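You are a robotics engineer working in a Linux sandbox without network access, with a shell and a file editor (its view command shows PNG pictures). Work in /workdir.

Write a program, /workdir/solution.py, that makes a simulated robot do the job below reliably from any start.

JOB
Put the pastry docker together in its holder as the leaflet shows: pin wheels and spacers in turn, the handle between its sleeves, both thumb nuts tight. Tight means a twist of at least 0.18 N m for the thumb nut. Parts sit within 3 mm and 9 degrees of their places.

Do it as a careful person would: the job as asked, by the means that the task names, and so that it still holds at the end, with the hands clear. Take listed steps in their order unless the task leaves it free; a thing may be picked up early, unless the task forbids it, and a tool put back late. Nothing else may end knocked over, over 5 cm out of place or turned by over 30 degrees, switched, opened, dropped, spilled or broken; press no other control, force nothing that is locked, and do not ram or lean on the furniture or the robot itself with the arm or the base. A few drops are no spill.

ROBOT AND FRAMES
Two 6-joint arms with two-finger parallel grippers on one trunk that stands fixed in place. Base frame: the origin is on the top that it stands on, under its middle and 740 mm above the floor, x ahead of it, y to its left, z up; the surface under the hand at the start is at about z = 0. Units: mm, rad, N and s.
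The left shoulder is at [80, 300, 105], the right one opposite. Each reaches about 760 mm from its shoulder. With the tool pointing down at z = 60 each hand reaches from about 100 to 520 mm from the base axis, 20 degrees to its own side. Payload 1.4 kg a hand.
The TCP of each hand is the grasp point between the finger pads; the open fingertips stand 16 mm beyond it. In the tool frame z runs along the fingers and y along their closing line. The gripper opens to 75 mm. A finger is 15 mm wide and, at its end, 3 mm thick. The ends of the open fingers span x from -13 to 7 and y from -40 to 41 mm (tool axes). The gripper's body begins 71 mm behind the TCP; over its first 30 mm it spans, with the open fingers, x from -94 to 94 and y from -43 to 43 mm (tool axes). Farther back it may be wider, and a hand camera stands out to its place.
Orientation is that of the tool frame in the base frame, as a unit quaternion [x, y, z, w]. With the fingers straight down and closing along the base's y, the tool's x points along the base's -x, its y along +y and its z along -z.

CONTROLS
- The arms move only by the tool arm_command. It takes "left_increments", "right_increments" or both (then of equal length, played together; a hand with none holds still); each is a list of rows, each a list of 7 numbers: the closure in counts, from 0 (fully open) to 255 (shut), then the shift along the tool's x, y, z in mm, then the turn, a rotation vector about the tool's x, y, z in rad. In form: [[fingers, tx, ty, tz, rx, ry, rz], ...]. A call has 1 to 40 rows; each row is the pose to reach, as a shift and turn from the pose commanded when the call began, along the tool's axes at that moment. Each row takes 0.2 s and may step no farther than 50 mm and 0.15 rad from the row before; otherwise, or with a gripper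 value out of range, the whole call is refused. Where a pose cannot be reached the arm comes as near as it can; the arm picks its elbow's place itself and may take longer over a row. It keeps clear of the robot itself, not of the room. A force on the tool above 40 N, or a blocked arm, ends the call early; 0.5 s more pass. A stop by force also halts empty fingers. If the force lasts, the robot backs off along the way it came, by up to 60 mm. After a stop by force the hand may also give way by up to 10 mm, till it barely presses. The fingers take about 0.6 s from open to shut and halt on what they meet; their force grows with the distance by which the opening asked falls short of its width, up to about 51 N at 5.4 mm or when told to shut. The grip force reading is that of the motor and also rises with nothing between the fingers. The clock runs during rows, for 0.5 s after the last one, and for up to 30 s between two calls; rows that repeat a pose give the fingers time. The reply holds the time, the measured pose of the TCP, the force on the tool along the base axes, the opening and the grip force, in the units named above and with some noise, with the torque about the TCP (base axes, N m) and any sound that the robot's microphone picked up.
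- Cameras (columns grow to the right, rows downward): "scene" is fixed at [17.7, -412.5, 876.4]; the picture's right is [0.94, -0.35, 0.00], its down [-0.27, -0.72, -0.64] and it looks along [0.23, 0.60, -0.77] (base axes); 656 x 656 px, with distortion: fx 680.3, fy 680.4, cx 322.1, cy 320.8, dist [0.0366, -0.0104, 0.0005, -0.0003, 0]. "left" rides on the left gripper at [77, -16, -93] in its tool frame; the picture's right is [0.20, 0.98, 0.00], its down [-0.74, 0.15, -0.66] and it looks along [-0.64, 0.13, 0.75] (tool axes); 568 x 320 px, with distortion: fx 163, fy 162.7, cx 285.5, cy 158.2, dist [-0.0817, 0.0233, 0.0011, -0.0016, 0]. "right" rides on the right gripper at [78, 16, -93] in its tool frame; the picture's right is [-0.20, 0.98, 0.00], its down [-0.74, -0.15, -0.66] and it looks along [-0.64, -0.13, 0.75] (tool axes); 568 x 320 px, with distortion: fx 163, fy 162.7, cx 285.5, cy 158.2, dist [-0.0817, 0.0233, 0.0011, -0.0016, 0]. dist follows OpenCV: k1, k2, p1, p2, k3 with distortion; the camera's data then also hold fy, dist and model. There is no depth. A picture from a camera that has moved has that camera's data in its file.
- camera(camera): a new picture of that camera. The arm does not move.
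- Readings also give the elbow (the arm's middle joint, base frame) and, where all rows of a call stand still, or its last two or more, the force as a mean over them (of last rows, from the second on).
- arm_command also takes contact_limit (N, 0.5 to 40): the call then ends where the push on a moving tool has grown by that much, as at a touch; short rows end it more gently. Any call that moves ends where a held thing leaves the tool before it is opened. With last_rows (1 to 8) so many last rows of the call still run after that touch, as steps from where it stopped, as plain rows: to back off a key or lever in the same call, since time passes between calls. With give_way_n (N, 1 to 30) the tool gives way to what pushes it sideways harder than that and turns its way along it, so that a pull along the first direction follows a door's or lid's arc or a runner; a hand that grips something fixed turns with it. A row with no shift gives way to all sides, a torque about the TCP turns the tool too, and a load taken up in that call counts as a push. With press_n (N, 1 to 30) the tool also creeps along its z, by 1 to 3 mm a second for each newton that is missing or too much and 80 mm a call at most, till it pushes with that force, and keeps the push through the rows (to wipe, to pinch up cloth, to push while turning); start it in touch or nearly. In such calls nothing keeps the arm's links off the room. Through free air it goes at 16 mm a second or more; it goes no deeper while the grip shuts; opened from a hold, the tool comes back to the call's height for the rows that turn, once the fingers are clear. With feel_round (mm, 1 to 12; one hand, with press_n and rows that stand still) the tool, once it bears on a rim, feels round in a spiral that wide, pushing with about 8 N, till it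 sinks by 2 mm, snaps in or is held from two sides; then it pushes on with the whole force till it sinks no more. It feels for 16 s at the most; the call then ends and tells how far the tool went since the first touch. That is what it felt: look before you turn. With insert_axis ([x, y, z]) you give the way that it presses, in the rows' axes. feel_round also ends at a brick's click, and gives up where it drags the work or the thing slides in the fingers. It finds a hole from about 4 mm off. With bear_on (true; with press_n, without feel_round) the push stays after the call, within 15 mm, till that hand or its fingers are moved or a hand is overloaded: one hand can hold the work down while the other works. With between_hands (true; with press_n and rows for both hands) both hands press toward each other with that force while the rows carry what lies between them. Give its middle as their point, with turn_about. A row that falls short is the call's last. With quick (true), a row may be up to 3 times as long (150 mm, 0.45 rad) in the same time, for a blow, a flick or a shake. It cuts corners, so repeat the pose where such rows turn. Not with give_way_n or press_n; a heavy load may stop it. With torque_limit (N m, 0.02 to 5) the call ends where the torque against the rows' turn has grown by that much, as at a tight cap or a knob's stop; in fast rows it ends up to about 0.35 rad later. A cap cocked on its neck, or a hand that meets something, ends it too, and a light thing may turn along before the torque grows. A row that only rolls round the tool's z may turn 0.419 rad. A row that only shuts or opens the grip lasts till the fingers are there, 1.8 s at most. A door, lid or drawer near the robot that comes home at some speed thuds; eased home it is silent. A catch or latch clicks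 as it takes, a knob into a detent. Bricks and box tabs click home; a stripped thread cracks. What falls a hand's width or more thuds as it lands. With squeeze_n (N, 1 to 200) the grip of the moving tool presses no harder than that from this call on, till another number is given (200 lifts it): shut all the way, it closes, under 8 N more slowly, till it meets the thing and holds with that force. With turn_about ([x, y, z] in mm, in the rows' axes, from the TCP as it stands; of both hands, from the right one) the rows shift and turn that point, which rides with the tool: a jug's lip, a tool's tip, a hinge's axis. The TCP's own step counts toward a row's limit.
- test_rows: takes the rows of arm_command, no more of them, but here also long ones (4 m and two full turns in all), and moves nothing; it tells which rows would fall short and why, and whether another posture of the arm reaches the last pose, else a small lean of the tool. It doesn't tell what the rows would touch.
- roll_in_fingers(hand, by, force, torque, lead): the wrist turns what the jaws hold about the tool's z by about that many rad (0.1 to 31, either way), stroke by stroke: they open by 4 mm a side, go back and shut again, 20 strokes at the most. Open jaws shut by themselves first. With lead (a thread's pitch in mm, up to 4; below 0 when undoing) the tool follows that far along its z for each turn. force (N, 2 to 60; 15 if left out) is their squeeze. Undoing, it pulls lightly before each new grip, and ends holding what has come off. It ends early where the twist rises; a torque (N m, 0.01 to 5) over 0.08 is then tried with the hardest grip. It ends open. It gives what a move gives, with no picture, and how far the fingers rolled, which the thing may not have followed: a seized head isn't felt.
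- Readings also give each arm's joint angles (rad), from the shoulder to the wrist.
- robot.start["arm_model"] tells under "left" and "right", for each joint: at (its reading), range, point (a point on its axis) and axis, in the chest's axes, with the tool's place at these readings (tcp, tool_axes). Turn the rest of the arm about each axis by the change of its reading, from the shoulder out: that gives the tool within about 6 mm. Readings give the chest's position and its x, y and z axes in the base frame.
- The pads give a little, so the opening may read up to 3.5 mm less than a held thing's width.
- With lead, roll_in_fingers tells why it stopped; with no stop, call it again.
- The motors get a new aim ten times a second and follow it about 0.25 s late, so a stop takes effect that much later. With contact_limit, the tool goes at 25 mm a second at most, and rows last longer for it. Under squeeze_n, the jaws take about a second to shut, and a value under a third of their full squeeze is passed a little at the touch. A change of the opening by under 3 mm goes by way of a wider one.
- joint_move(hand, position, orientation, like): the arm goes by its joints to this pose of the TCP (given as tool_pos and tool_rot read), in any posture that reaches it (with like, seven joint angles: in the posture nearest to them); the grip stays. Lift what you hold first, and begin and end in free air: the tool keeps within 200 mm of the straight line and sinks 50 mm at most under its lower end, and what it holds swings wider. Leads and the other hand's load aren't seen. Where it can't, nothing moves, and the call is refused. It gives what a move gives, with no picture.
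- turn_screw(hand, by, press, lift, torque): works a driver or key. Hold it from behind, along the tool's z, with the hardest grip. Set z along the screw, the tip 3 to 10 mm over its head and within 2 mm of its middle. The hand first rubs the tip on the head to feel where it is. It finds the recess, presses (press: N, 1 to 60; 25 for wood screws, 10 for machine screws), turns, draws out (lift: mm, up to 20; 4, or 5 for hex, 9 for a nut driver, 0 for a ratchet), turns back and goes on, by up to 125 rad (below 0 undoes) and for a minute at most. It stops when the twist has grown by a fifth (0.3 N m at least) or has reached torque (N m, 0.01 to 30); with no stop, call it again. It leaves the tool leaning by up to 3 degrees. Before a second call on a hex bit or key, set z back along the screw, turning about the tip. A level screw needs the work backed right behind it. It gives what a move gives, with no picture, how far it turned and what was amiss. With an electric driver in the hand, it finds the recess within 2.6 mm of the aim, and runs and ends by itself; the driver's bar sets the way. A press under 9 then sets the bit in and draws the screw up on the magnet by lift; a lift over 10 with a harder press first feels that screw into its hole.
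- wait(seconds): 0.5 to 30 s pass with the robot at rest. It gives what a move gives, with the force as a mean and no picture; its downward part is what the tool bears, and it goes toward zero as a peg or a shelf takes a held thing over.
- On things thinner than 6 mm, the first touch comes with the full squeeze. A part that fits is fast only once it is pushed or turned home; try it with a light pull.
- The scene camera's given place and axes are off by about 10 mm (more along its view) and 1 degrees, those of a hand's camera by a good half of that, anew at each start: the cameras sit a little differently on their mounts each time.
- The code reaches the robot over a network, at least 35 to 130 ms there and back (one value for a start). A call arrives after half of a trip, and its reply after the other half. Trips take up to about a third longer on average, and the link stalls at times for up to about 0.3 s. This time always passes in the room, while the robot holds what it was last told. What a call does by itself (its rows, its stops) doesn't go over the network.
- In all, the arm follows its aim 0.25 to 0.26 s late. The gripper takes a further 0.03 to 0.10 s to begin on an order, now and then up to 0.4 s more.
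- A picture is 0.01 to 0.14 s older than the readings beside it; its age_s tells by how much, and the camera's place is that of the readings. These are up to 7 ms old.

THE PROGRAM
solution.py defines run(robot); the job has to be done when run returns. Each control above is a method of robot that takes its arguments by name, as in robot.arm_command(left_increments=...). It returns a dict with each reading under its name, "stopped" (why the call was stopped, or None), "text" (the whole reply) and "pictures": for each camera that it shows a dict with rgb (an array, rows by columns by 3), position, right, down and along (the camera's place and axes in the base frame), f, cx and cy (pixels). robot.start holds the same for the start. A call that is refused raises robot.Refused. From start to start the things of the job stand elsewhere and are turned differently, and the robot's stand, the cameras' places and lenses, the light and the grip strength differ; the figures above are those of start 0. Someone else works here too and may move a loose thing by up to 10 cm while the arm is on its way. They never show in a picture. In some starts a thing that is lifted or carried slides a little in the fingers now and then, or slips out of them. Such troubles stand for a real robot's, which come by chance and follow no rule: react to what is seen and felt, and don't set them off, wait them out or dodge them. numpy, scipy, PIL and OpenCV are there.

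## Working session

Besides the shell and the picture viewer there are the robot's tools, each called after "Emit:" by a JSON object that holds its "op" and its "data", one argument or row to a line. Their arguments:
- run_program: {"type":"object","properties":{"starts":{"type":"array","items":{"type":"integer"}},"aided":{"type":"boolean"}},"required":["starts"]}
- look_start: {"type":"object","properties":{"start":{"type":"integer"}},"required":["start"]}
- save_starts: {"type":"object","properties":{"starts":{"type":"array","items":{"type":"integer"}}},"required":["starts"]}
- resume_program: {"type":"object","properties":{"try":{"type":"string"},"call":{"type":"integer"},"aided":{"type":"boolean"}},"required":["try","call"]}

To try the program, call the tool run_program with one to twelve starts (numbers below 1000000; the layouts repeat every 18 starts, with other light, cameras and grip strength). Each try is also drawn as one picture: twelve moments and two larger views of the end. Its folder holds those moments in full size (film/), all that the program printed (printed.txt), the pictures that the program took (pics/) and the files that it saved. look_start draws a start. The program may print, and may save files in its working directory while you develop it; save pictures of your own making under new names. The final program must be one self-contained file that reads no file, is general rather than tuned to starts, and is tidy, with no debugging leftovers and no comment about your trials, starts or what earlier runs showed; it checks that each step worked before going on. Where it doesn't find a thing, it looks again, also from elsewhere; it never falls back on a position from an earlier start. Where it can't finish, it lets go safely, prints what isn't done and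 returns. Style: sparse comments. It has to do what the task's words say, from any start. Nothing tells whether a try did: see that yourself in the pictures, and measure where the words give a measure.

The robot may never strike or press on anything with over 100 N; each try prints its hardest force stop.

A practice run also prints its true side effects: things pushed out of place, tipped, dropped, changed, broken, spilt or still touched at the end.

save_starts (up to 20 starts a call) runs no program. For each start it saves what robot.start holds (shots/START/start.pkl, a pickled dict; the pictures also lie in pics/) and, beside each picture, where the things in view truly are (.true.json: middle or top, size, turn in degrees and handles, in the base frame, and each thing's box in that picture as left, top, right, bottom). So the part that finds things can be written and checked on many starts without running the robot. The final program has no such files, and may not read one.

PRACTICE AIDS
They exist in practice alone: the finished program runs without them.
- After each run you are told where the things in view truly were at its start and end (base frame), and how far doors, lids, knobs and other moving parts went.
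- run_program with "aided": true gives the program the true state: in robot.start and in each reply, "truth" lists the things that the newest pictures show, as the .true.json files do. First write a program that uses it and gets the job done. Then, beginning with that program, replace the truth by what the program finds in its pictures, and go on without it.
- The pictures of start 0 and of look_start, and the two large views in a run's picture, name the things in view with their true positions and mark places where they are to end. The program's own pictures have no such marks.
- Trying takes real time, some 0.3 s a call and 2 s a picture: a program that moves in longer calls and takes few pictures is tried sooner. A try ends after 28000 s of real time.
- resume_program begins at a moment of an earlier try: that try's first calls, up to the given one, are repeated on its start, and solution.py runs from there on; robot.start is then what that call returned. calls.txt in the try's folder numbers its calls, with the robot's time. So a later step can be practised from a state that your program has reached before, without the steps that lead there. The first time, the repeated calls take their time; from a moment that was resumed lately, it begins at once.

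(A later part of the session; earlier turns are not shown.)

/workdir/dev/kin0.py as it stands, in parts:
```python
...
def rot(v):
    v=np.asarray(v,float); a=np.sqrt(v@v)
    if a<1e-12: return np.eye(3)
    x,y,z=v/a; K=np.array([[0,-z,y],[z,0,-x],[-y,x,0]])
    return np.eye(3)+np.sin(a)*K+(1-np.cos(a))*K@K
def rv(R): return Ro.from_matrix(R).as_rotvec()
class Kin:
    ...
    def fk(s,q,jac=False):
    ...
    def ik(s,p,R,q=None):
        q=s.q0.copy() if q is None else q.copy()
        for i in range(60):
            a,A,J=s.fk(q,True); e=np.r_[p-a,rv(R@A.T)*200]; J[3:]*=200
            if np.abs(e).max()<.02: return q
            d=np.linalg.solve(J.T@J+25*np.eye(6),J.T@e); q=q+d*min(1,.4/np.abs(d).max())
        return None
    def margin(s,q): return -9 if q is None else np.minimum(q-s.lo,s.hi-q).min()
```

View /workdir/v/a.png

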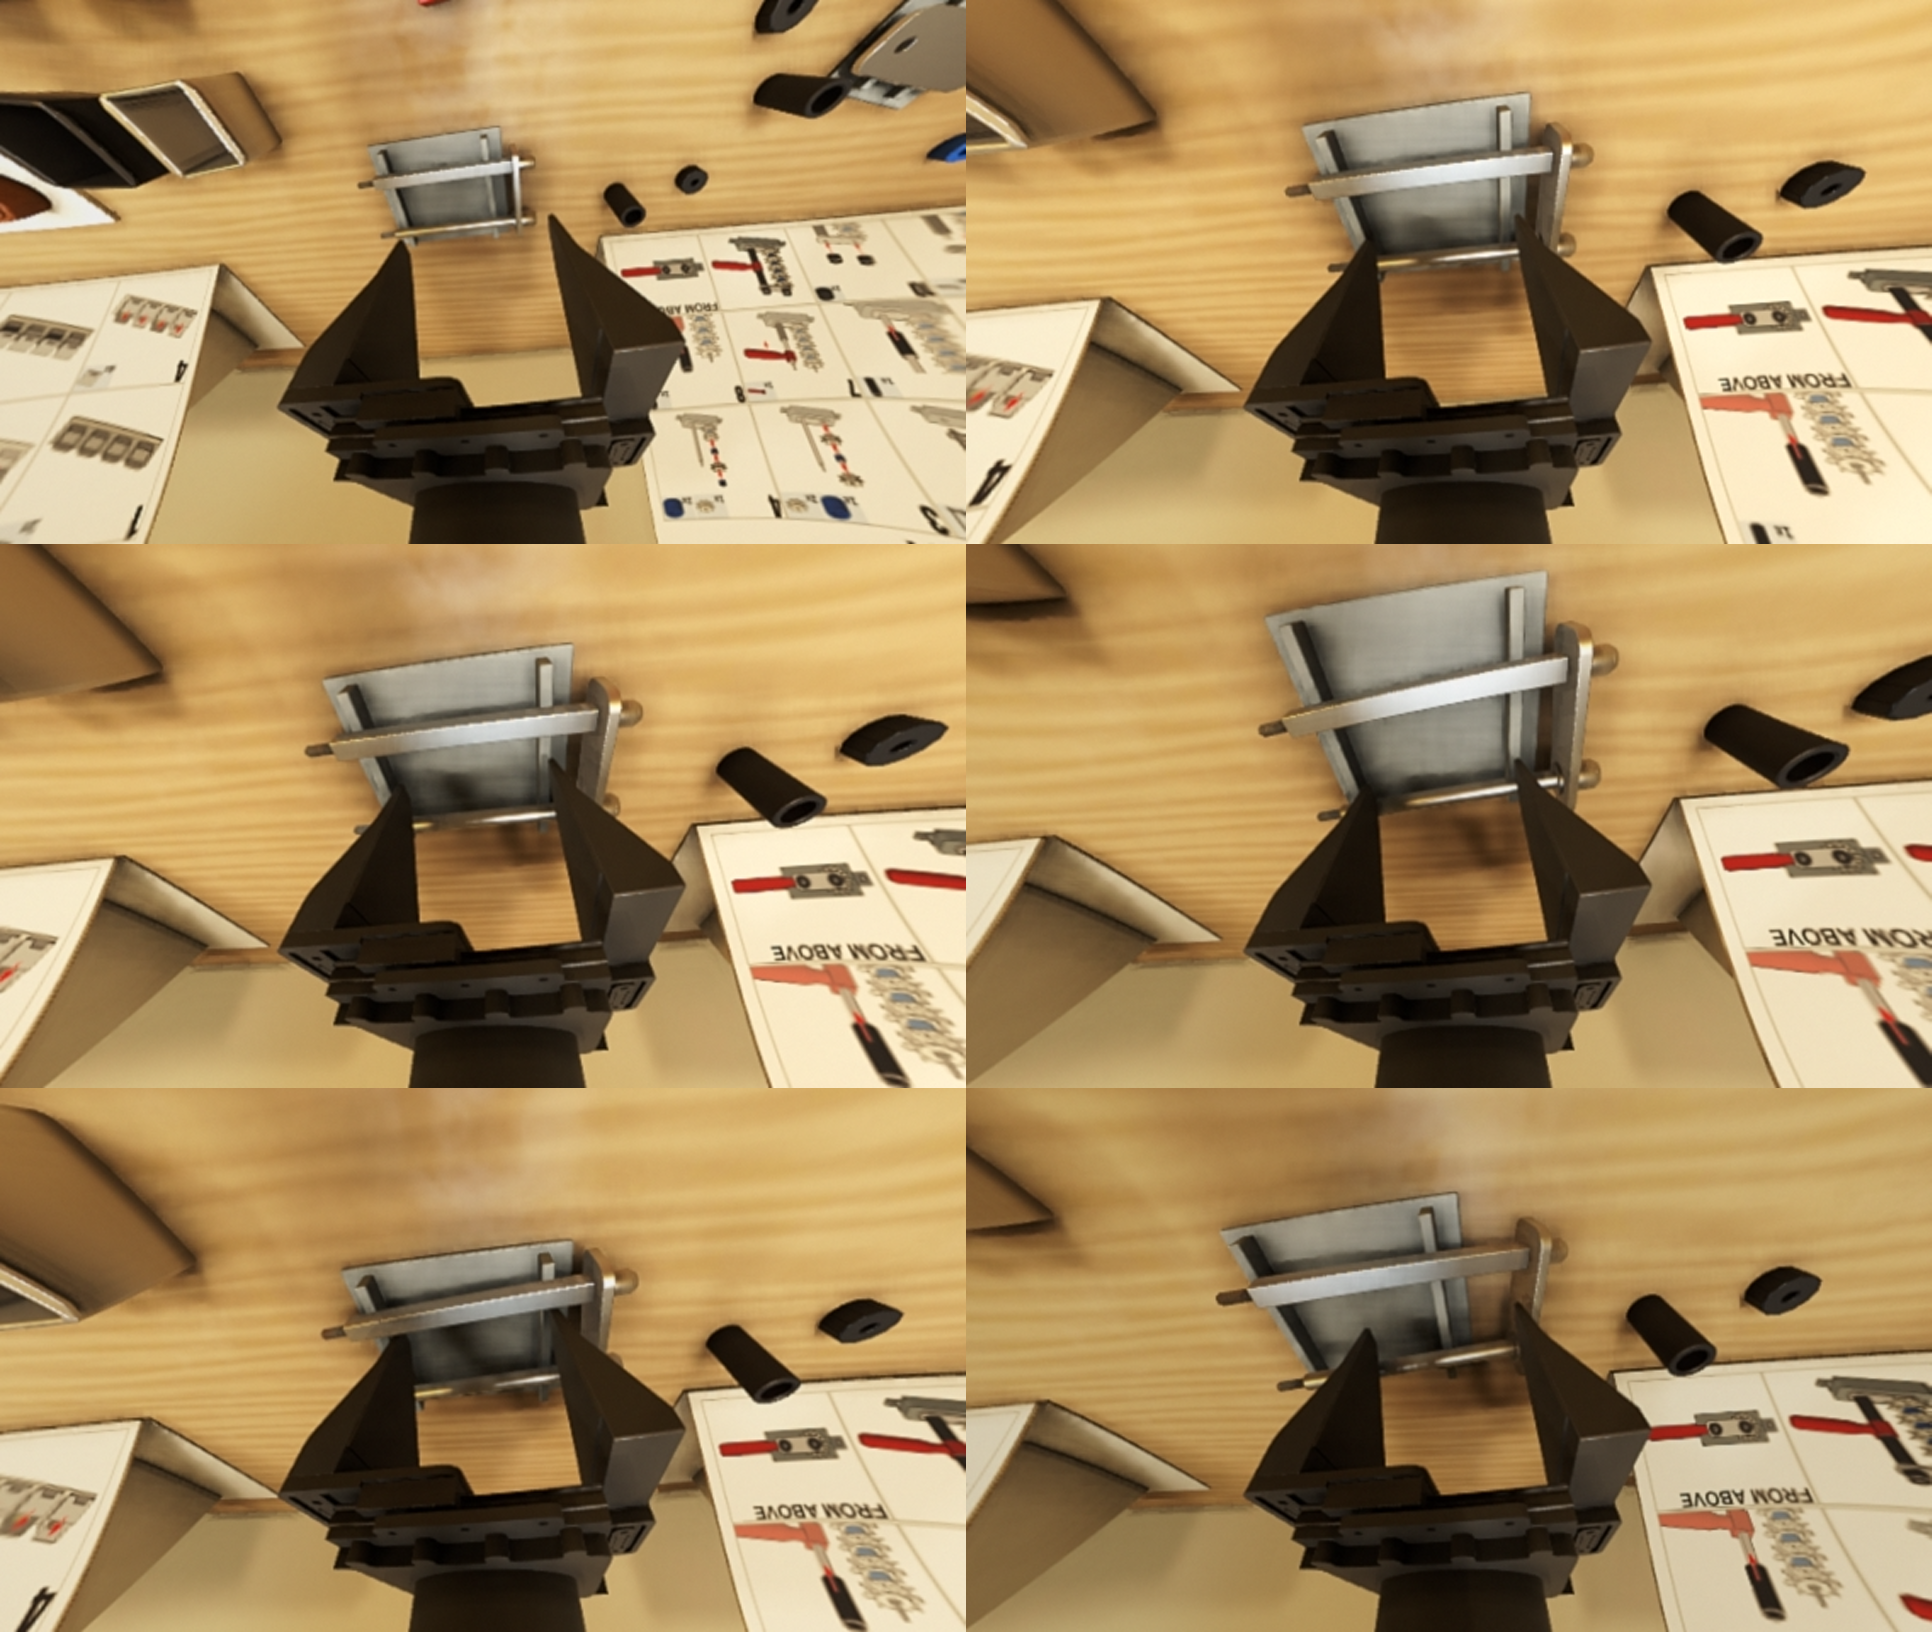

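View /workdir/v/b.png

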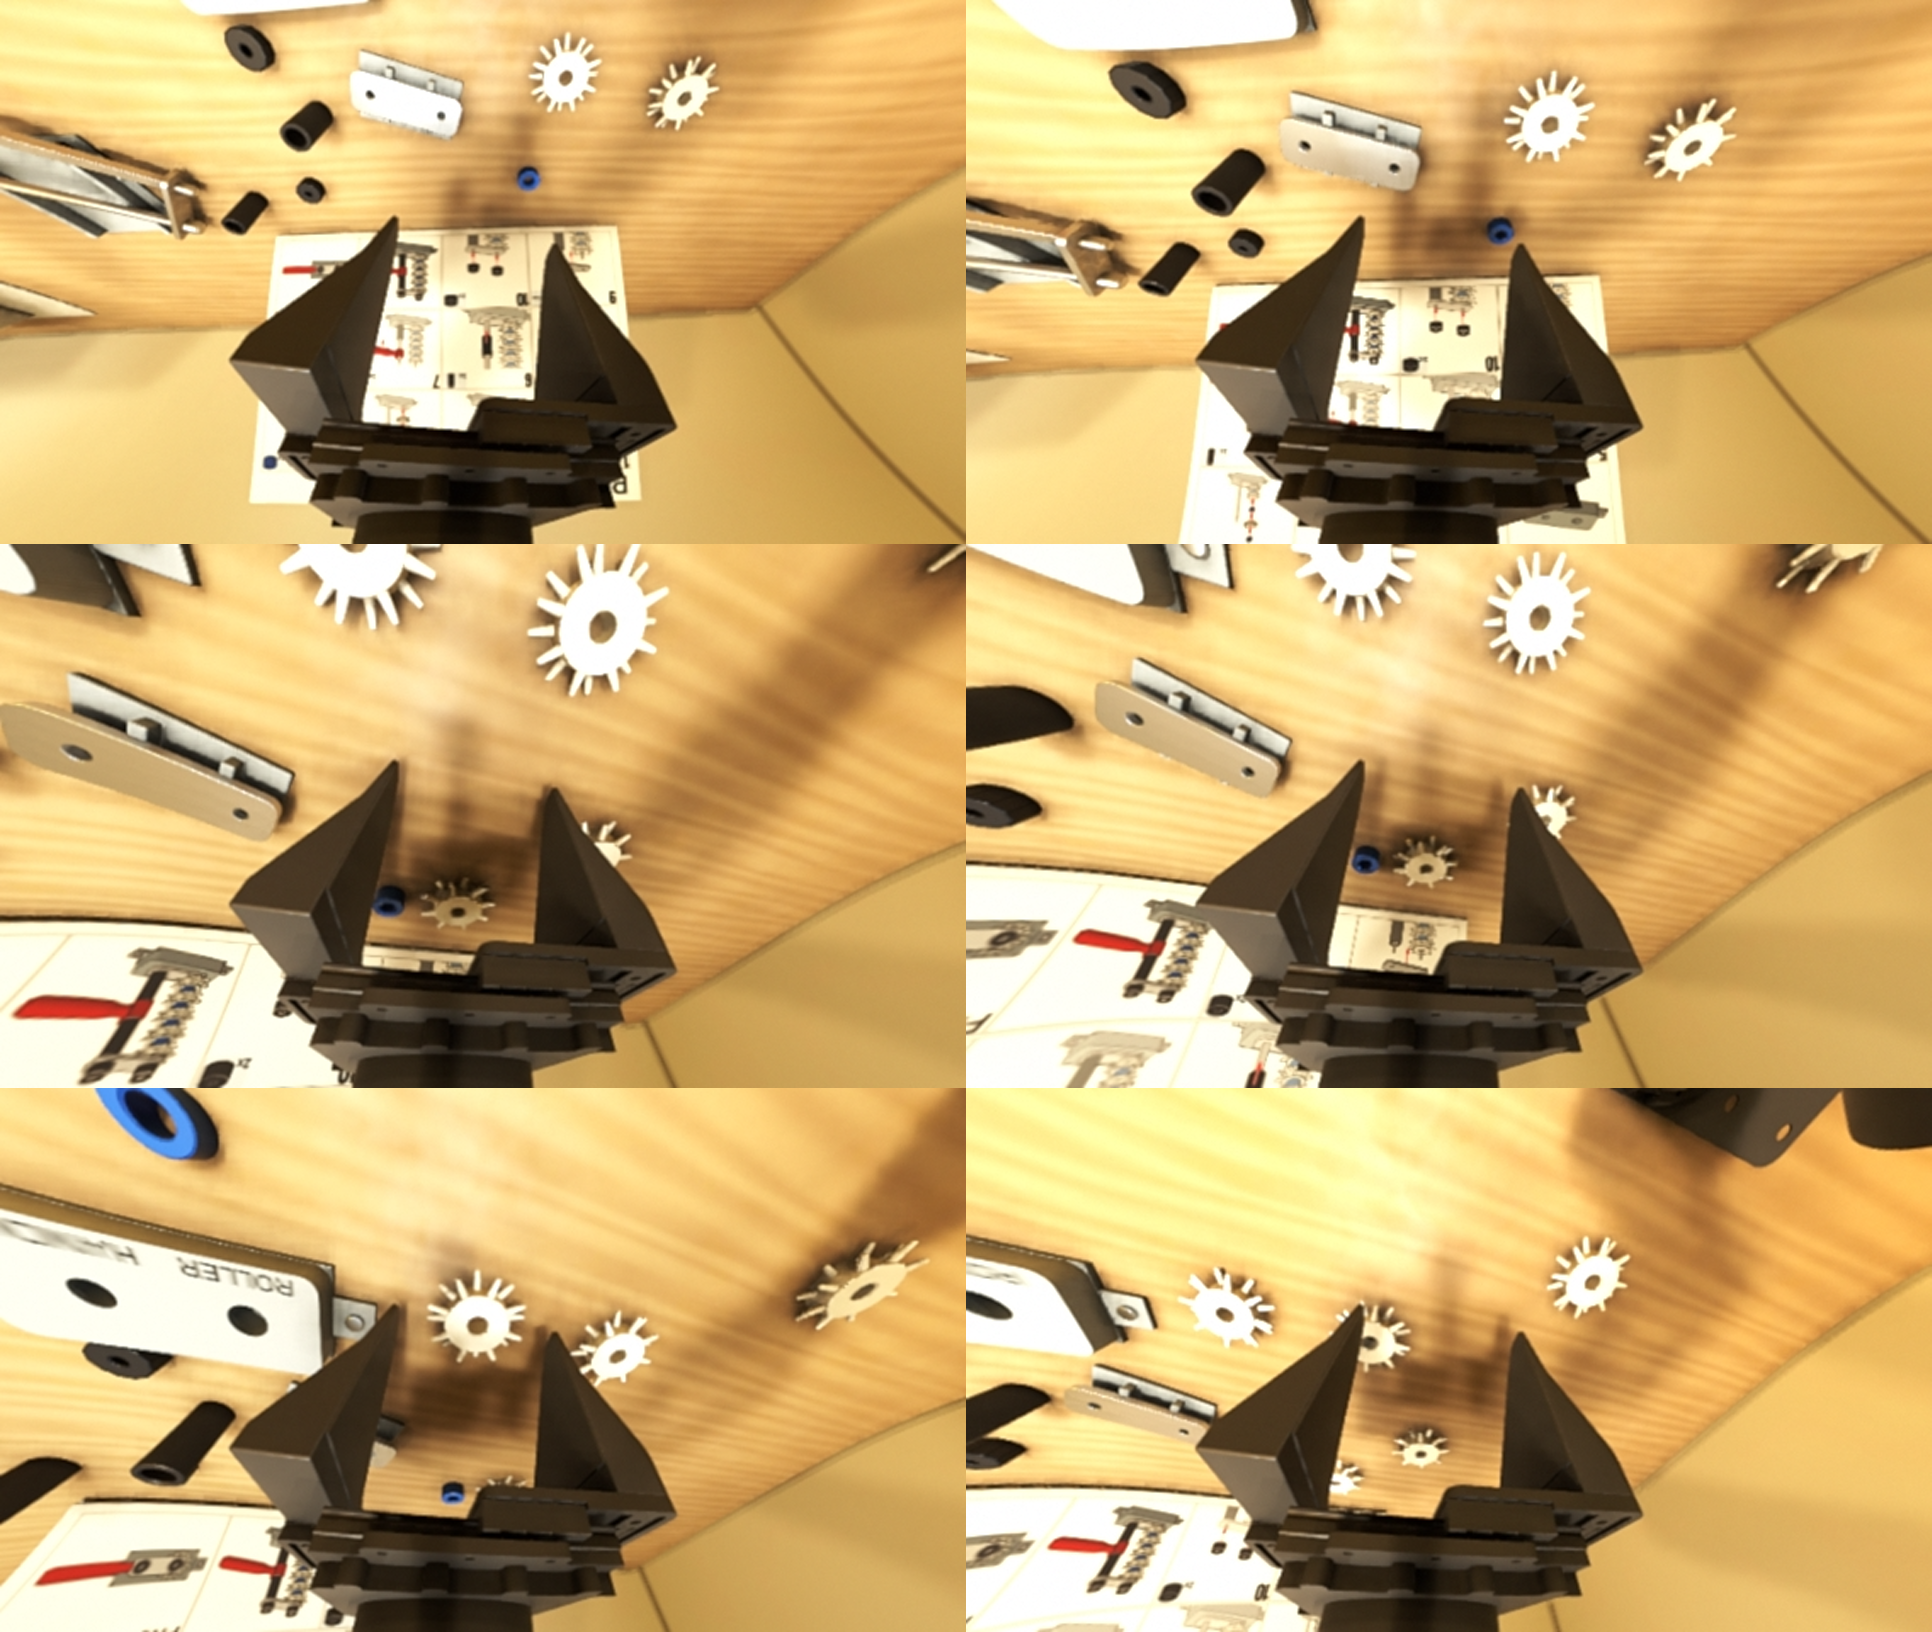

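```bash
cd /workdir/dev; which gcc cc g++ clang; python3 --version; python3 -c "import matplotlib" ; python3 -c "import numba"; cat > probe_lib.py <<'EOF'
import numpy as np, pickle, time, os, sys, json
sys.path.insert(0,'/workdir/dev')
from kin0 import *
np.set_printoptions(precision=2,suppress=True,linewidth=200)
DOWN=np.diag([-1.,1,-1])
def Rz(a): return rot([0,0,np.radians(a)])
def Ry(a): return rot([0,np.radians(a),0])
def Rx(a): return rot([np.radians(a),0,0])
BASE={'left':np.array([60.,300,0]),'right':np.array([60.,-300,0])}
def radial(h,p,tilt=0,roll=0,lean=0):
    d=np.array(p)-BASE[h]
    return Rz(np.degrees(np.arctan2(d[1],d[0])))@Ry(-tilt)@Rx(lean)@Rz(roll)@DOWN
class Bot:
    def __init__(s,robot):
        s.r=robot; s.last=robot.start; s.log=[('start',{},robot.start)]
        s.cmd={h:s.pose(h) for h in('left','right')}; s.grip={'left':0,'right':0}
        m=robot.start.get('arm_model') or pickle.load(open('/workdir/shots/12/start.pkl','rb'))['arm_model']
        s.kin={h:Kin(m[h],np.array([0,0,105.])) for h in s.cmd}; s.verbose=True
    def q(s,h): return np.array(s.last[h+'_joint angles'])[[0,1,3,4,5,6]]
    def pose(s,h): return np.array(s.last[h+'_tool_pos']),Ro.from_quat(s.last[h+'_tool_rot']).as_matrix()
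    def call(s,name,**k):
        t=time.time(); r=getattr(s.r,name)(**k)
        s.log.append((name,k,r))
        if 'left_tool_pos' in r: s.last=r
        s.dt=time.time()-t
        return r
    def ok(s,h,p,R,m=.02):
        K=s.kin[h]; q=K.ik(np.array(p,float),R,s.q(h))
        if K.margin(q)<m: q=K.ik(np.array(p,float),R)
        return q if K.margin(q)>m else None
    def go(s,h,p=None,R=None,grip=None,step=35,astep=.12,hold=1,joint=False,**k):
        p0,R0=s.cmd[h]; K=s.kin[h]
        p=p0 if p is None else np.array(p,float); R=R0 if R is None else R
        if grip is not None: s.grip[h]=grip
        d=p-p0; w=rv(R0.T@R)
        n=max(1,int(np.ceil(max(np.linalg.norm(d)/step,np.linalg.norm(w)/astep))))
        q1=s.ok(h,p,R,.005)
        if q1 is None: print('UNREACHABLE',p); return None
        path=[(p0+d*(i+1)/n,R0@rot(w*(i+1)/n)) for i in range(n)]
        if joint or any(s.ok(h,a,A,.003) is None for a,A in path):
            q0=K.ik(p0,R0,s.q(h)); n=int(n*1.4)+1
            path=[K.fk(q0+(q1-q0)*(i+1)/n) for i in range(n)]
        path+=[(p,R)]*hold
        rows=[[s.grip[h],*map(float,R0.T@(a-p0)),*map(float,rv(R0.T@A))] for a,A in path]
        r=s.call('arm_command',**{h+'_increments':rows},**k)
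        s.cmd[h]=(p,R)
        q,Q=s.pose(h)
        ex=s.extra(r)
        if r['stopped'] or 'out of reach' in r['text']: s.cmd[h]=(q,Q)
        if s.verbose: print(f"#{len(s.log)-1} t{r['time']:.1f}",h[0],'cmd',p,'err',q-p,np.degrees(rv(Q@R.T)),'F',np.array(r[h+'_contact_force']),'w',r[h+'_grip_width'],r['stopped'] or '',ex)
        return r
    def extra(s,r):
        return [l for l in r['text'].split('\n') if not l.startswith(('time:','left_','right_','chest ')) and 'joints allow' not in l] or ''
    def cam(s,c):
        r=s.call('camera',camera=c); s.truth=r.get('truth'); return r['pictures'][c]
    def save(s):
        pickle.dump(s.log,open('log.pkl','wb'))
EOF
cat > p2.py <<'EOF'
def run(robot):
    b=Bot(robot); rng=np.random.default_rng(1)
    try:
        for h,o in(('left','right'),('right','left')):
            sg=1 if h=='left' else -1
            b.go(o,[200,-sg*480,140],radial(o,[200,-sg*480,0]))
            b.cam('scene')
            n=0
            while n<45:
                p=np.array([rng.uniform(200,420),rng.uniform(-100,300) if h=='left' else rng.uniform(-250,100),rng.uniform(95,220)])
                R=radial(h,p,rng.uniform(-5,30),rng.uniform(-60,60),rng.uniform(-12,12))
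                if b.ok(h,p,R,.03) is None: continue
                b.go(h,p,R); b.cam(h); n+=1
                if n%5==0:
                    for d in ([8,8,0],[0,0,0],[-8,-8,0],[0,0,0]):
                        if b.go(h,p+d,R) and not any(d): b.cam(h)
    finally:
        b.save()
EOF
cat probe_lib.py p2.py > ../solution.py
```

```text
Python 3.13.15which: no gcc in (/usr/local/sbin:/usr/local/bin:/usr/sbin:/usr/bin:/sbin:/bin)
which: no cc in (/usr/local/sbin:/usr/local/bin:/usr/sbin:/usr/bin:/sbin:/bin)
which: no g++ in (/usr/local/sbin:/usr/local/bin:/usr/sbin:/usr/bin:/sbin:/bin)
which: no clang in (/usr/local/sbin:/usr/local/bin:/usr/sbin:/usr/bin:/sbin:/bin)
Traceback (most recent call last):
  File "<string>", line 1, in <module>
    import matplotlib
ModuleNotFoundError: No module named 'matplotlib'
Traceback (most recent call last):
  File "<string>", line 1, in <module>
    import numba
ModuleNotFoundError: No module named 'numba'
```

Emit:
{"op": "run_program", "data": {
  "starts": [12],
  "aided": true
}}

```text
start 12: the program ran to its end; ended at 332 s after 292 calls; force stops 0; side effects: none; picture: runs/004_start12/film.png
truly, at the start (base frame, mm): docker frame middle [437.0, -329.0, 24.0], turned -180.0 degrees; pin wheel middle [263.0, 105.0, 7.0], turned 105.0 degrees; spacer ring middle [152.0, 52.0, 6.0], turned 36.0 degrees; pin wheel middle [263.0, 195.0, 7.0], turned 113.0 degrees; spacer ring middle [212.0, -23.0, 6.0], turned -69.0 degrees; pin wheel middle [183.0, 323.0, 7.0], turned 122.0 degrees; spacer ring middle [122.0, 122.0, 6.0], turned 68.0 degrees; pin wheel middle [378.0, 257.0, 7.0], turned 82.0 degrees; spacer ring middle [452.0, 134.0, 6.0], turned 170.0 degrees; pin wheel middle [361.0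, 157.0, 7.0], turned -180.0 degrees; long sleeve middle [379.0, -50.0, 24.0], turned 80.0 degrees; long sleeve middle [460.0, -166.0, 24.0], turned 17.0 degrees; docker handle middle [281.0, -251.0, 12.0], turned 95.0 degrees; cheek plate middle [372.0, 32.0, 16.0], turned -110.0 degrees; thumb nut middle [450.0, -94.0, 7.0], turned 72.0 degrees; thumb nut middle [328.0, -75.0, 7.0], turned 128.0 degrees
truly, at the end (base frame, mm): docker frame middle [437.0, -329.0, 24.0], turned -180.0 degrees; pin wheel middle [263.0, 105.0, 7.0], turned 105.0 degrees; spacer ring middle [152.0, 52.0, 6.0], turned 36.0 degrees; pin wheel middle [263.0, 195.0, 7.0], turned 113.0 degrees; spacer ring middle [212.0, -23.0, 6.0], turned -69.0 degrees; pin wheel middle [183.0, 323.0, 7.0], turned 122.0 degrees; spacer ring middle [122.0, 122.0, 6.0], turned 68.0 degrees; pin wheel middle [378.0, 257.0, 7.0], turned 82.0 degrees; spacer ring middle [452.0, 134.0, 6.0], turned 170.0 degrees; pin wheel middle [361.0, 157.0, 7.0], turned -180.0 degrees; long sleeve middle [379.0, -50.0, 24.0], turned 80.0 degrees; long sleeve middle [460.0, -166.0, 24.0], turned 17.0 degrees; docker handle middle [281.0, -251.0, 12.0], turned 95.0 degrees; cheek plate middle [372.0, 32.0, 16.0], turned -110.0 degrees; thumb nut middle [450.0, -94.0, 7.0], turned 72.0 degrees; thumb nut middle [328.0, -75.0, 7.0], turned 128.0 degrees
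09] F [-1.4 -2.7 -1.8] w 75.0  
#255 t289.4 r cmd [303.13  68.43 199.46] err [1.27 0.27 0.84] [ 0.21 -0.21 -0.02] F [-3.1 -3.2 -2.7] w 75.0  
#256 t290.4 r cmd [295.13  60.43 199.46] err [ 1.37  0.07 -0.66] [-0.13  0.11  0.23] F [2.2 2.7 0.6] w 75.0  
#258 t291.6 r cmd [287.13  52.43 199.46] err [ 0.87  0.37 -1.16] [-0.13  0.11  0.23] F [2.8 2.2 1.9] w 75.0  
#259 t292.6 r cmd [295.13  60.43 199.46] err [1.37 0.27 0.54] [ 0.16 -0.11 -0.01] F [-2.9 -2.1 -2.1] w 75.0  
#261 t295.0 r cmd [ 294.75 -152.43  176.49] err [ 0.05  0.43 -0.39] [0.02 0.11 0.08] F [2.1 1.7 1.2] w 75.0  
#263 t297.8 r cmd [250.18  20.08 183.14] err [ 0.62 -1.98  0.16] [-0.21  0.02  0.36] F [-1.3 -1.9 -1.3] w 75.0  
#265 t301.3 r cmd [ 295.18 -154.33  137.91] err [ 1.62  0.73 -0.11] [-0.16  0.31 -0.17] F [1.  1.9 1.3] w 75.0  
#267 t305.1 r cmd [269.34   1.85  99.42] err [ 0.96 -0.15  0.28] [-0.16 -0.21  0.34] F [-3.  -2.4 -1.6] w 75.0  
#269 t308.1 r cmd [ 273.42 -138.44  194.17] err [ 0.18  1.64 -1.47] [ 0.28  0.09 -0.43] F [1.9 2.3 0.6] w 75.0  
#271 t309.3 r cmd [ 281.42 -130.44  194.17] err [ 0.88  1.74 -1.47] [-0.06  0.16 -0.04] F [-4.  -3.4 -3.6] w 75.0  
#272 t310.3 r cmd [ 273.42 -138.44  194.17] err [ 0.08 -0.66 -1.47] [-0.16  0.1  -0.11] F [1.8 1.2 2.3] w 75.0  
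#274 t311.5 r cmd [ 265.42 -146.44  194.17] err [ 1.48 -0.16 -0.27] [-0.06  0.16 -0.1 ] F [1.6 1.8 1.2] w 75.0  
#275 t312.5 r cmd [ 273.42 -138.44  194.17] err [0.78 0.74 0.63] [ 0.05 -0.03  0.06] F [-1.6 -1.1 -2.5] w 75.0  
#277 t314.3 r cmd [ 265.45 -114.47  116.  ] err [ 3.15 -1.73  2.  ] [ 0.03 -0.28 -0.12] F [-0.7 -0.3  1.5] w 75.0  
#279 t318.2 r cmd [ 217.18 -201.64  188.79] err [ 1.52  0.34 -1.09] [-0.11 -0.19  0.01] F [2.9 0.3 2.7] w 75.0  
#281 t322.5 r cmd [356.56  55.21 128.97] err [-0.56 -0.91  0.33] [ 0.05  0.07 -0.26] F [-2.8 -4.4 -1.8] w 75.0  
#283 t324.9 r cmd [ 380.58 -167.08  195.14] err [ 0.42 -0.92  1.76] [ 0.03 -0.45  0.07] F [5.  2.  4.1] w 75.0  
#285 t327.7 r cmd [232.31  90.71 128.18] err [-1.61 -1.01  3.62] [ 0.07  0.06 -0.22] F [0.  3.1 1.7] w 75.0  
#287 t328.9 r cmd [240.31  98.71 128.18] err [-0.81 -0.71  2.62] [ 0.18 -0.19 -0.14] F [-1.6 -2.5 -0.9] w 75.0  
#288 t329.9 r cmd [232.31  90.71 128.18] err [-0.71 -0.51  0.32] [-0.19  0.14  0.08] F [0.4 4.  0.6] w 75.0  
#290 t331.1 r cmd [224.31  82.71 128.18] err [-0.11 -0.41  0.42] [-0.19  0.14  0.08] F [1.5 2.9 0.8] w 75.0  
#291 t332.1 r cmd [232.31  90.71 128.18] err [-1.01  0.89  1.32] [ 0.18 -0.19 -0.14] F [-1.3 -3.4 -2. ] w 75.0
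```

```bash
cd /workdir; grep -v '\] w 7[45].[0-9]  $' runs/004_start12/printed.txt | head -20; cat > dev/mont.py <<'EOF'
import sys,cv2,numpy as np,glob,os
def mont(ims,out,cols=2,k=1.5,labels=None):
    o=[]
    for i,im in enumerate(ims):
        im=cv2.resize(im,None,fx=k,fy=k,interpolation=cv2.INTER_CUBIC) if k!=1 else im.copy()
        if labels: cv2.putText(im,str(labels[i]),(5,20),0,.6,(255,0,255),2)
        o.append(im)
    H=max(i.shape[0] for i in o);W=max(i.shape[1] for i in o)
    o=[np.pad(i,((0,H-i.shape[0]),(0,W-i.shape[1]),(0,0))) for i in o]
    while len(o)%cols: o.append(o[0]*0)
    cv2.imwrite(out,np.vstack([np.hstack(o[i:i+cols]) for i in range(0,len(o),cols)]))
if __name__=='__main__':
    run=glob.glob(f'/workdir/runs/{int(sys.argv[1]):03d}_*')[0]; cols=int(sys.argv[2]); k=float(sys.argv[3])
    crop=None; a=sys.argv[4:]
    if a and ',' in a[0]: crop=list(map(int,a[0].split(','))); a=a[1:]
    f=[]
    for x in a:
        if '-' in x:
            lo,hi=map(int,x.split('-')); f+=[g for g in sorted(glob.glob(run+'/pics/*.png'),key=lambda g:int(os.path.basename(g).split('_')[0])) if lo<=int(os.path.basename(g).split('_')[0])<=hi]
        else: f+=glob.glob(run+f'/pics/{int(x):03d}_*.png')
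    ims=[cv2.imread(x) for x in f]
    if crop: ims=[i[crop[1]:crop[3],crop[0]:crop[2]] for i in ims]
    mont(ims,'/workdir/v/a.png',cols,k,[os.path.basename(x)[:-4] for x in f])
EOF
python3 dev/mont.py 4 3 1 3-32
```

```text
(no output)
```

View /workdir/v/a.png

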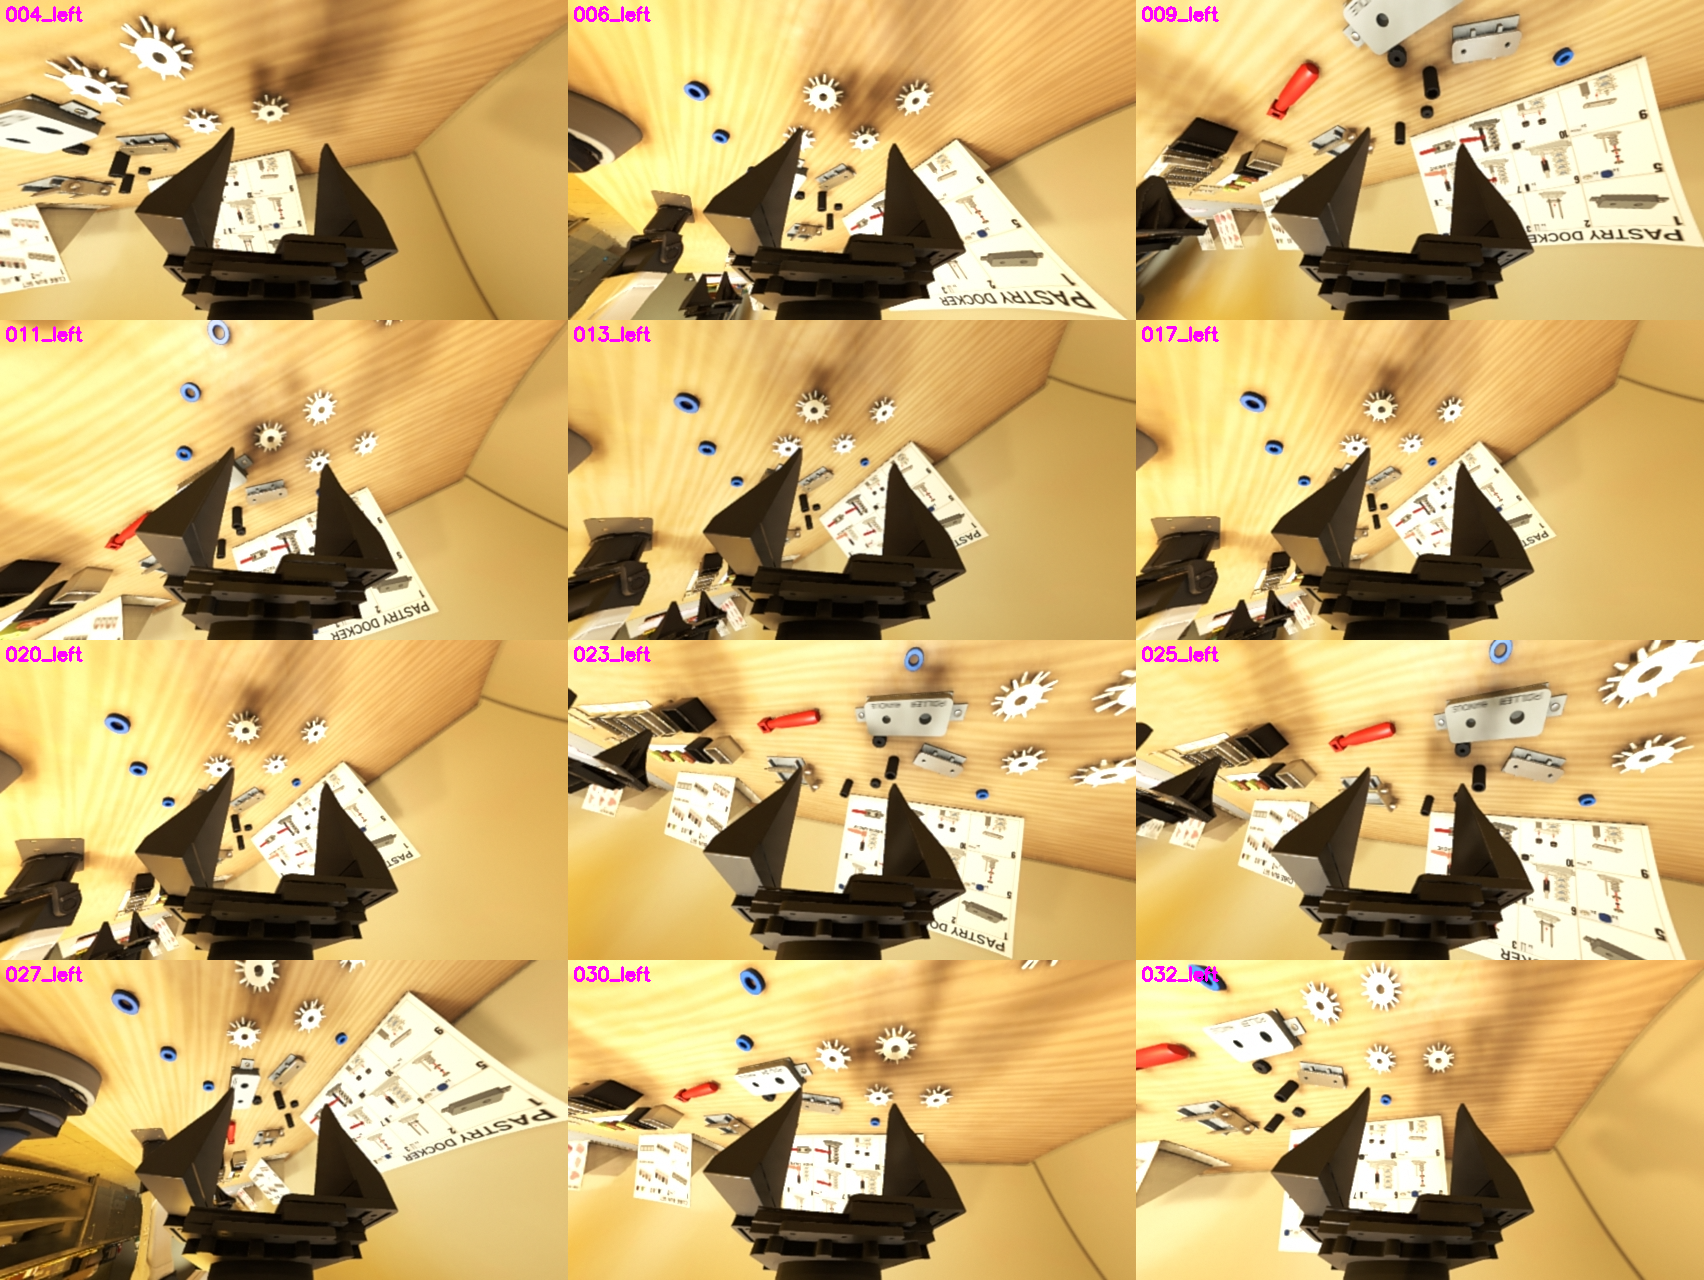

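```bash
cd /workdir/dev; cat > vis0.py <<'EOF'
import numpy as np, cv2
from kin0 import rot, rv
def pose(p=(0,0,0),R=None):
    T=np.eye(4); T[:3,3]=p
    if R is not None: T[:3,:3]=R
    return T
def inv(T): return pose(-T[:3,:3].T@T[:3,3],T[:3,:3].T)
def apply(T,P): return P@T[:3,:3].T+T[:3,3]
def twist(x): return pose(x[:3],rot(x[3:6]))
def yawed(p,a): return pose(p,rot([0,0,a]))
class View:
    def __init__(s,pic):
        s.rgb=pic['rgb']; s.img=cv2.GaussianBlur(pic['rgb'].astype(np.float32),(0,0),.5)
        R=np.array([pic['right'],pic['down'],pic['along']]).T; u,_,v=np.linalg.svd(R)
        s.T=pose(pic['position'],u@v); s.f=np.array([pic['f'],pic.get('fy',pic['f'])]); s.c=np.array([pic['cx'],pic['cy']]); s.dist=np.array(pic['dist'],float)
        s.h,s.w=s.img.shape[:2]; s.free=np.ones((s.h,s.w),bool); s.free[:3]=s.free[-3:]=False; s.free[:,:3]=s.free[:,-3:]=False
    def project(s,P):
        z=np.maximum(P[...,2],1e-3); x=np.clip(P[...,0]/z,-9,9); y=np.clip(P[...,1]/z,-9,9); k1,k2,p1,p2,k3=s.dist
        r=x*x+y*y; g=1+r*(k1+r*(k2+r*k3))
        return np.stack([x*g+2*p1*x*y+p2*(r+2*x*x),y*g+p1*(r+2*y*y)+2*p2*x*y],-1)*s.f+s.c
    def rays(s,uv):
        uv=np.asarray(uv,float); K=np.array([[s.f[0],0,s.c[0]],[0,s.f[1],s.c[1]],[0,0,1]])
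        n=cv2.undistortPointsIter(uv.reshape(-1,1,2),K,s.dist,None,None,(3,40,1e-6)).reshape(uv.shape)
        return np.concatenate([n,np.ones(uv.shape[:-1]+(1,))],-1)
    def sees(s,uv):
        i=np.clip(np.round(uv),0,[s.w-1,s.h-1]).astype(int); return s.free[i[...,1],i[...,0]]
    def sample(s,uv,img=None):
        uv=uv.astype(np.float32); return cv2.remap(s.img if img is None else img,uv[...,0],uv[...,1],cv2.INTER_CUBIC,borderMode=cv2.BORDER_REPLICATE)
def circle(d,n=32,c=(0,0),a0=0):
    a=np.arange(n)*2*np.pi/n+a0; return np.c_[np.cos(a),np.sin(a)]*d/2+c
def rect(a,b,r=0,c=(0,0)):
    if not r: return np.array([[a,-b],[a,b],[-a,b],[-a,-b]])/2+c
    o=[]
    for k,(i,j) in enumerate([(1,1),(-1,1),(-1,-1),(1,-1)]):
        t=(k+np.linspace(0,1,6))*np.pi/2; o.append(np.c_[np.cos(t),np.sin(t)]*r+[i*(a/2-r),j*(b/2-r)])
    return np.vstack(o)+c
class Model:
    def __init__(s,step=2.):
        s.step=step; s.E=np.zeros((0,14)); s.solids=[]
    def _edge(s,a,b,n1,n2,sharp,tag,n=None):
        L=np.linalg.norm(b-a); n=n or max(1,int(round(L/s.step))); t=(np.arange(n)+.5)[:,None]/n
        return np.c_[a+t*(b-a),np.tile(np.r_[(b-a)/L,n1,n2,sharp,tag],(n,1))]
    def prism(s,o,z0,z1,T=np.eye(4),top=None,ends=(1,1),sides=1,tag=0):
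        A=apply(T,np.c_[o,np.full(len(o),z0)]); B=apply(T,np.c_[o if top is None else top,np.full(len(o),z1)])
        A2=np.roll(A,-1,0);B2=np.roll(B,-1,0); N=np.cross(A2-A,B-A); N/=np.linalg.norm(N,axis=1)[:,None]; z=T[:3,2]; E=[s.E]
        for i in range(len(o)):
            if ends[0]: E.append(s._edge(A[i],A2[i],N[i],-z,ends[0]==1,tag))
            if ends[1]: E.append(s._edge(B[i],B2[i],N[i],z,ends[1]==1,tag))
            if sides: E.append(s._edge(A[i],B[i],N[i],N[i-1],sides==1 and N[i]@N[i-1]<.5,tag))
        s.E=np.vstack(E); NN=np.vstack([N,-z,z]); s.solids.append((NN,np.r_[(N*A).sum(1),-z@A[0],z@B[0]])); return s
    def line(s,o,z,T=np.eye(4),tag=0,up=1):
        A=apply(T,np.c_[o,np.full(len(o),z)]); n=T[:3,2]*up
        s.E=np.vstack([s.E]+[s._edge(A[i],A[(i+1)%len(o)],n,n,1,tag) for i in range(len(o))]); return s
    def add(s,m,T=np.eye(4),edges=True):
        R=T[:3,:3]
        if edges:
            E=m.E.copy(); E[:,:3]=apply(T,E[:,:3])
            for k in(3,6,9): E[:,k:k+3]=E[:,k:k+3]@R.T
            s.E=np.vstack([s.E,E])
        s.solids+=[(N@R.T,d+N@R.T@T[:3,3]) for N,d in m.solids]; return s
    def hides(s,P,eye,eps=.25):
        D=eye-P; out=np.zeros(len(P),bool)
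        for N,d in s.solids:
            a=D@N.T; b=d-eps-P@N.T
            with np.errstate(divide='ignore',invalid='ignore'): t=b/a
            out|=np.maximum(np.where(a<0,t,0).max(1),0)<np.minimum(np.where(a>=0,t,1).min(1),1)
        return out
    def visible(s,eye):
        E=s.E; D=eye-E[:,:3]; D/=np.linalg.norm(D,axis=1)[:,None]
        a=(D*E[:,6:9]).sum(1); b=(D*E[:,9:12]).sum(1)
        i=np.flatnonzero((a*b<0)|((E[:,12]>0)&(np.minimum(a,b)>.1)))
        return i[~s.hides(E[i,:3],eye)]
def outline(view,m,T,idx=None):
    """T: model to camera"""
    if idx is None: idx=m.visible(inv(T)[:3,3])
    P=apply(T,m.E[idx,:3]); uv=view.project(P); t=view.project(P+.05*m.E[idx,3:6]@T[:3,:3].T)-uv
    t/=np.linalg.norm(t,axis=1)[:,None]+1e-9; k=view.sees(uv)&(P[:,2]>15)
    return idx[k],uv[k],np.c_[t[k,1],-t[k,0]]
def profile(view,uv,n,r,img=None):
    o=np.arange(-r-1,r+1.01,.5); I=view.sample(uv[:,None]+o[None,:,None]*n[:,None],img)
    G=I[:,2:]-I[:,:-2]
    return o[1:-1],(np.sqrt((G*G).sum(2)) if G.ndim==3 else np.abs(G))
def peaks(o,G,at,sig,floor=6):
    a,b,c=G[:,:-2],G[:,1:-1],G[:,2:]; pk=(b>=a)&(b>c)&(b>floor)
    x=o[1:-1]+.25*(a-c)/np.minimum(a-2*b+c,-1e-6)*pk
    sc=pk*np.minimum(b,60)**.7*np.exp(-.5*((x-at[:,None])/sig)**2); j=sc.argmax(1); k=np.arange(len(G))
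    return x[k,j],np.where(sc[k,j]>1e-3,np.minimum(b[k,j]/30,1),0)
def draw(view,items,k=3,box=None):
    im=cv2.resize(view.rgb[:,:,::-1],None,fx=k,fy=k,interpolation=cv2.INTER_CUBIC)
    for m,T,*col in items:
        _,uv,_=outline(view,m,T)
        for u in (uv+.5)*k-.5: im[int(round(u[1])),int(round(u[0]))]=col[0] if col else (0,255,0)
    return im if box is None else im[max(0,int(box[1]*k)):int(box[3]*k),max(0,int(box[0]*k)):int(box[2]*k)]
def fit(view,m,T,radii=(10,6,3,2,1.5),sig=(20,20,20,.2,.2,.2),basis=None):
    """refines T (model to camera); twist applied in the camera frame"""
    x=np.zeros(6); T0=T; W=1/np.array(sig)**2
    for r in radii:
        T=twist(x)@T0; idx,uv,n=outline(view,m,T)
        if len(idx)<10: return T,0,None
        o,G=profile(view,uv,n,np.ceil(r*1.5)); P=m.E[idx,:3]
        f=lambda x:((view.project(apply(twist(x)@T0,P))-uv)*n).sum(1)
        J=np.array([(f(x+e)-f(x))/e.max() for e in np.diag([.01]*3+[1e-4]*3)]).T; at=np.zeros(len(P)); 
        for it in range(5):
            d,w=peaks(o,G,at,r*.7); e=d-at; w=w/(1+(e/(r*.3))**2)**2/(.3*r)**2
            H=J.T@(J*w[:,None])+np.diag(W); x=x+np.linalg.solve(H,J.T@(w*e)-W*x); at=f(x)
    good=(np.abs(e)<.7)&(w>0)
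    return twist(x)@T0,good.mean(),np.linalg.inv(H)
EOF
cat > cal1.py <<'EOF'
import pickle,sys,json
from vis0 import *
from mont import mont
np.set_printoptions(precision=2,suppress=True,linewidth=200)
L=pickle.load(open('../runs/004_start12/log.pkl','rb'))
things=json.load(open('../shots/12/pics/000_scene.true.json'))['things']
def ring(D,d,h,n=32): return Model().prism(circle(D,n),0,h).line(circle(d,16),h)
M={'spacer ring':ring(22,11,12),'long sleeve':ring(23,17,48),'thumb nut':ring(26,7,14),'pin wheel':Model().line(circle(11,16),14),
 'cheek plate':Model().prism(rect(86,30,8),13,18).line(circle(7,12,(28,0)),18).line(circle(7,12,(-28,0)),18)}
W=Model()
for t in things:
    if t['name'] in M: W.add(M[t['name']],yawed([*t['centre'][:2],0],np.radians(t['yaw'])))
if __name__=='__main__':
    ims=[]
    for i in (23,32,34,160):
        while L[i][0]!='camera': i+=1
        v=View(list(L[i][2]['pictures'].values())[0])
        ims.append(draw(v,[(W,inv(v.T))],2,(50,0,520,200)))
    v=View(L[2][2]['pictures']['scene']); ims.append(draw(v,[(W,inv(v.T))],2,(50,180,520,490)))
    mont(ims,'../v/a.png',2,1)
EOF
python3 cal1.py
```

```text
(no output)
```

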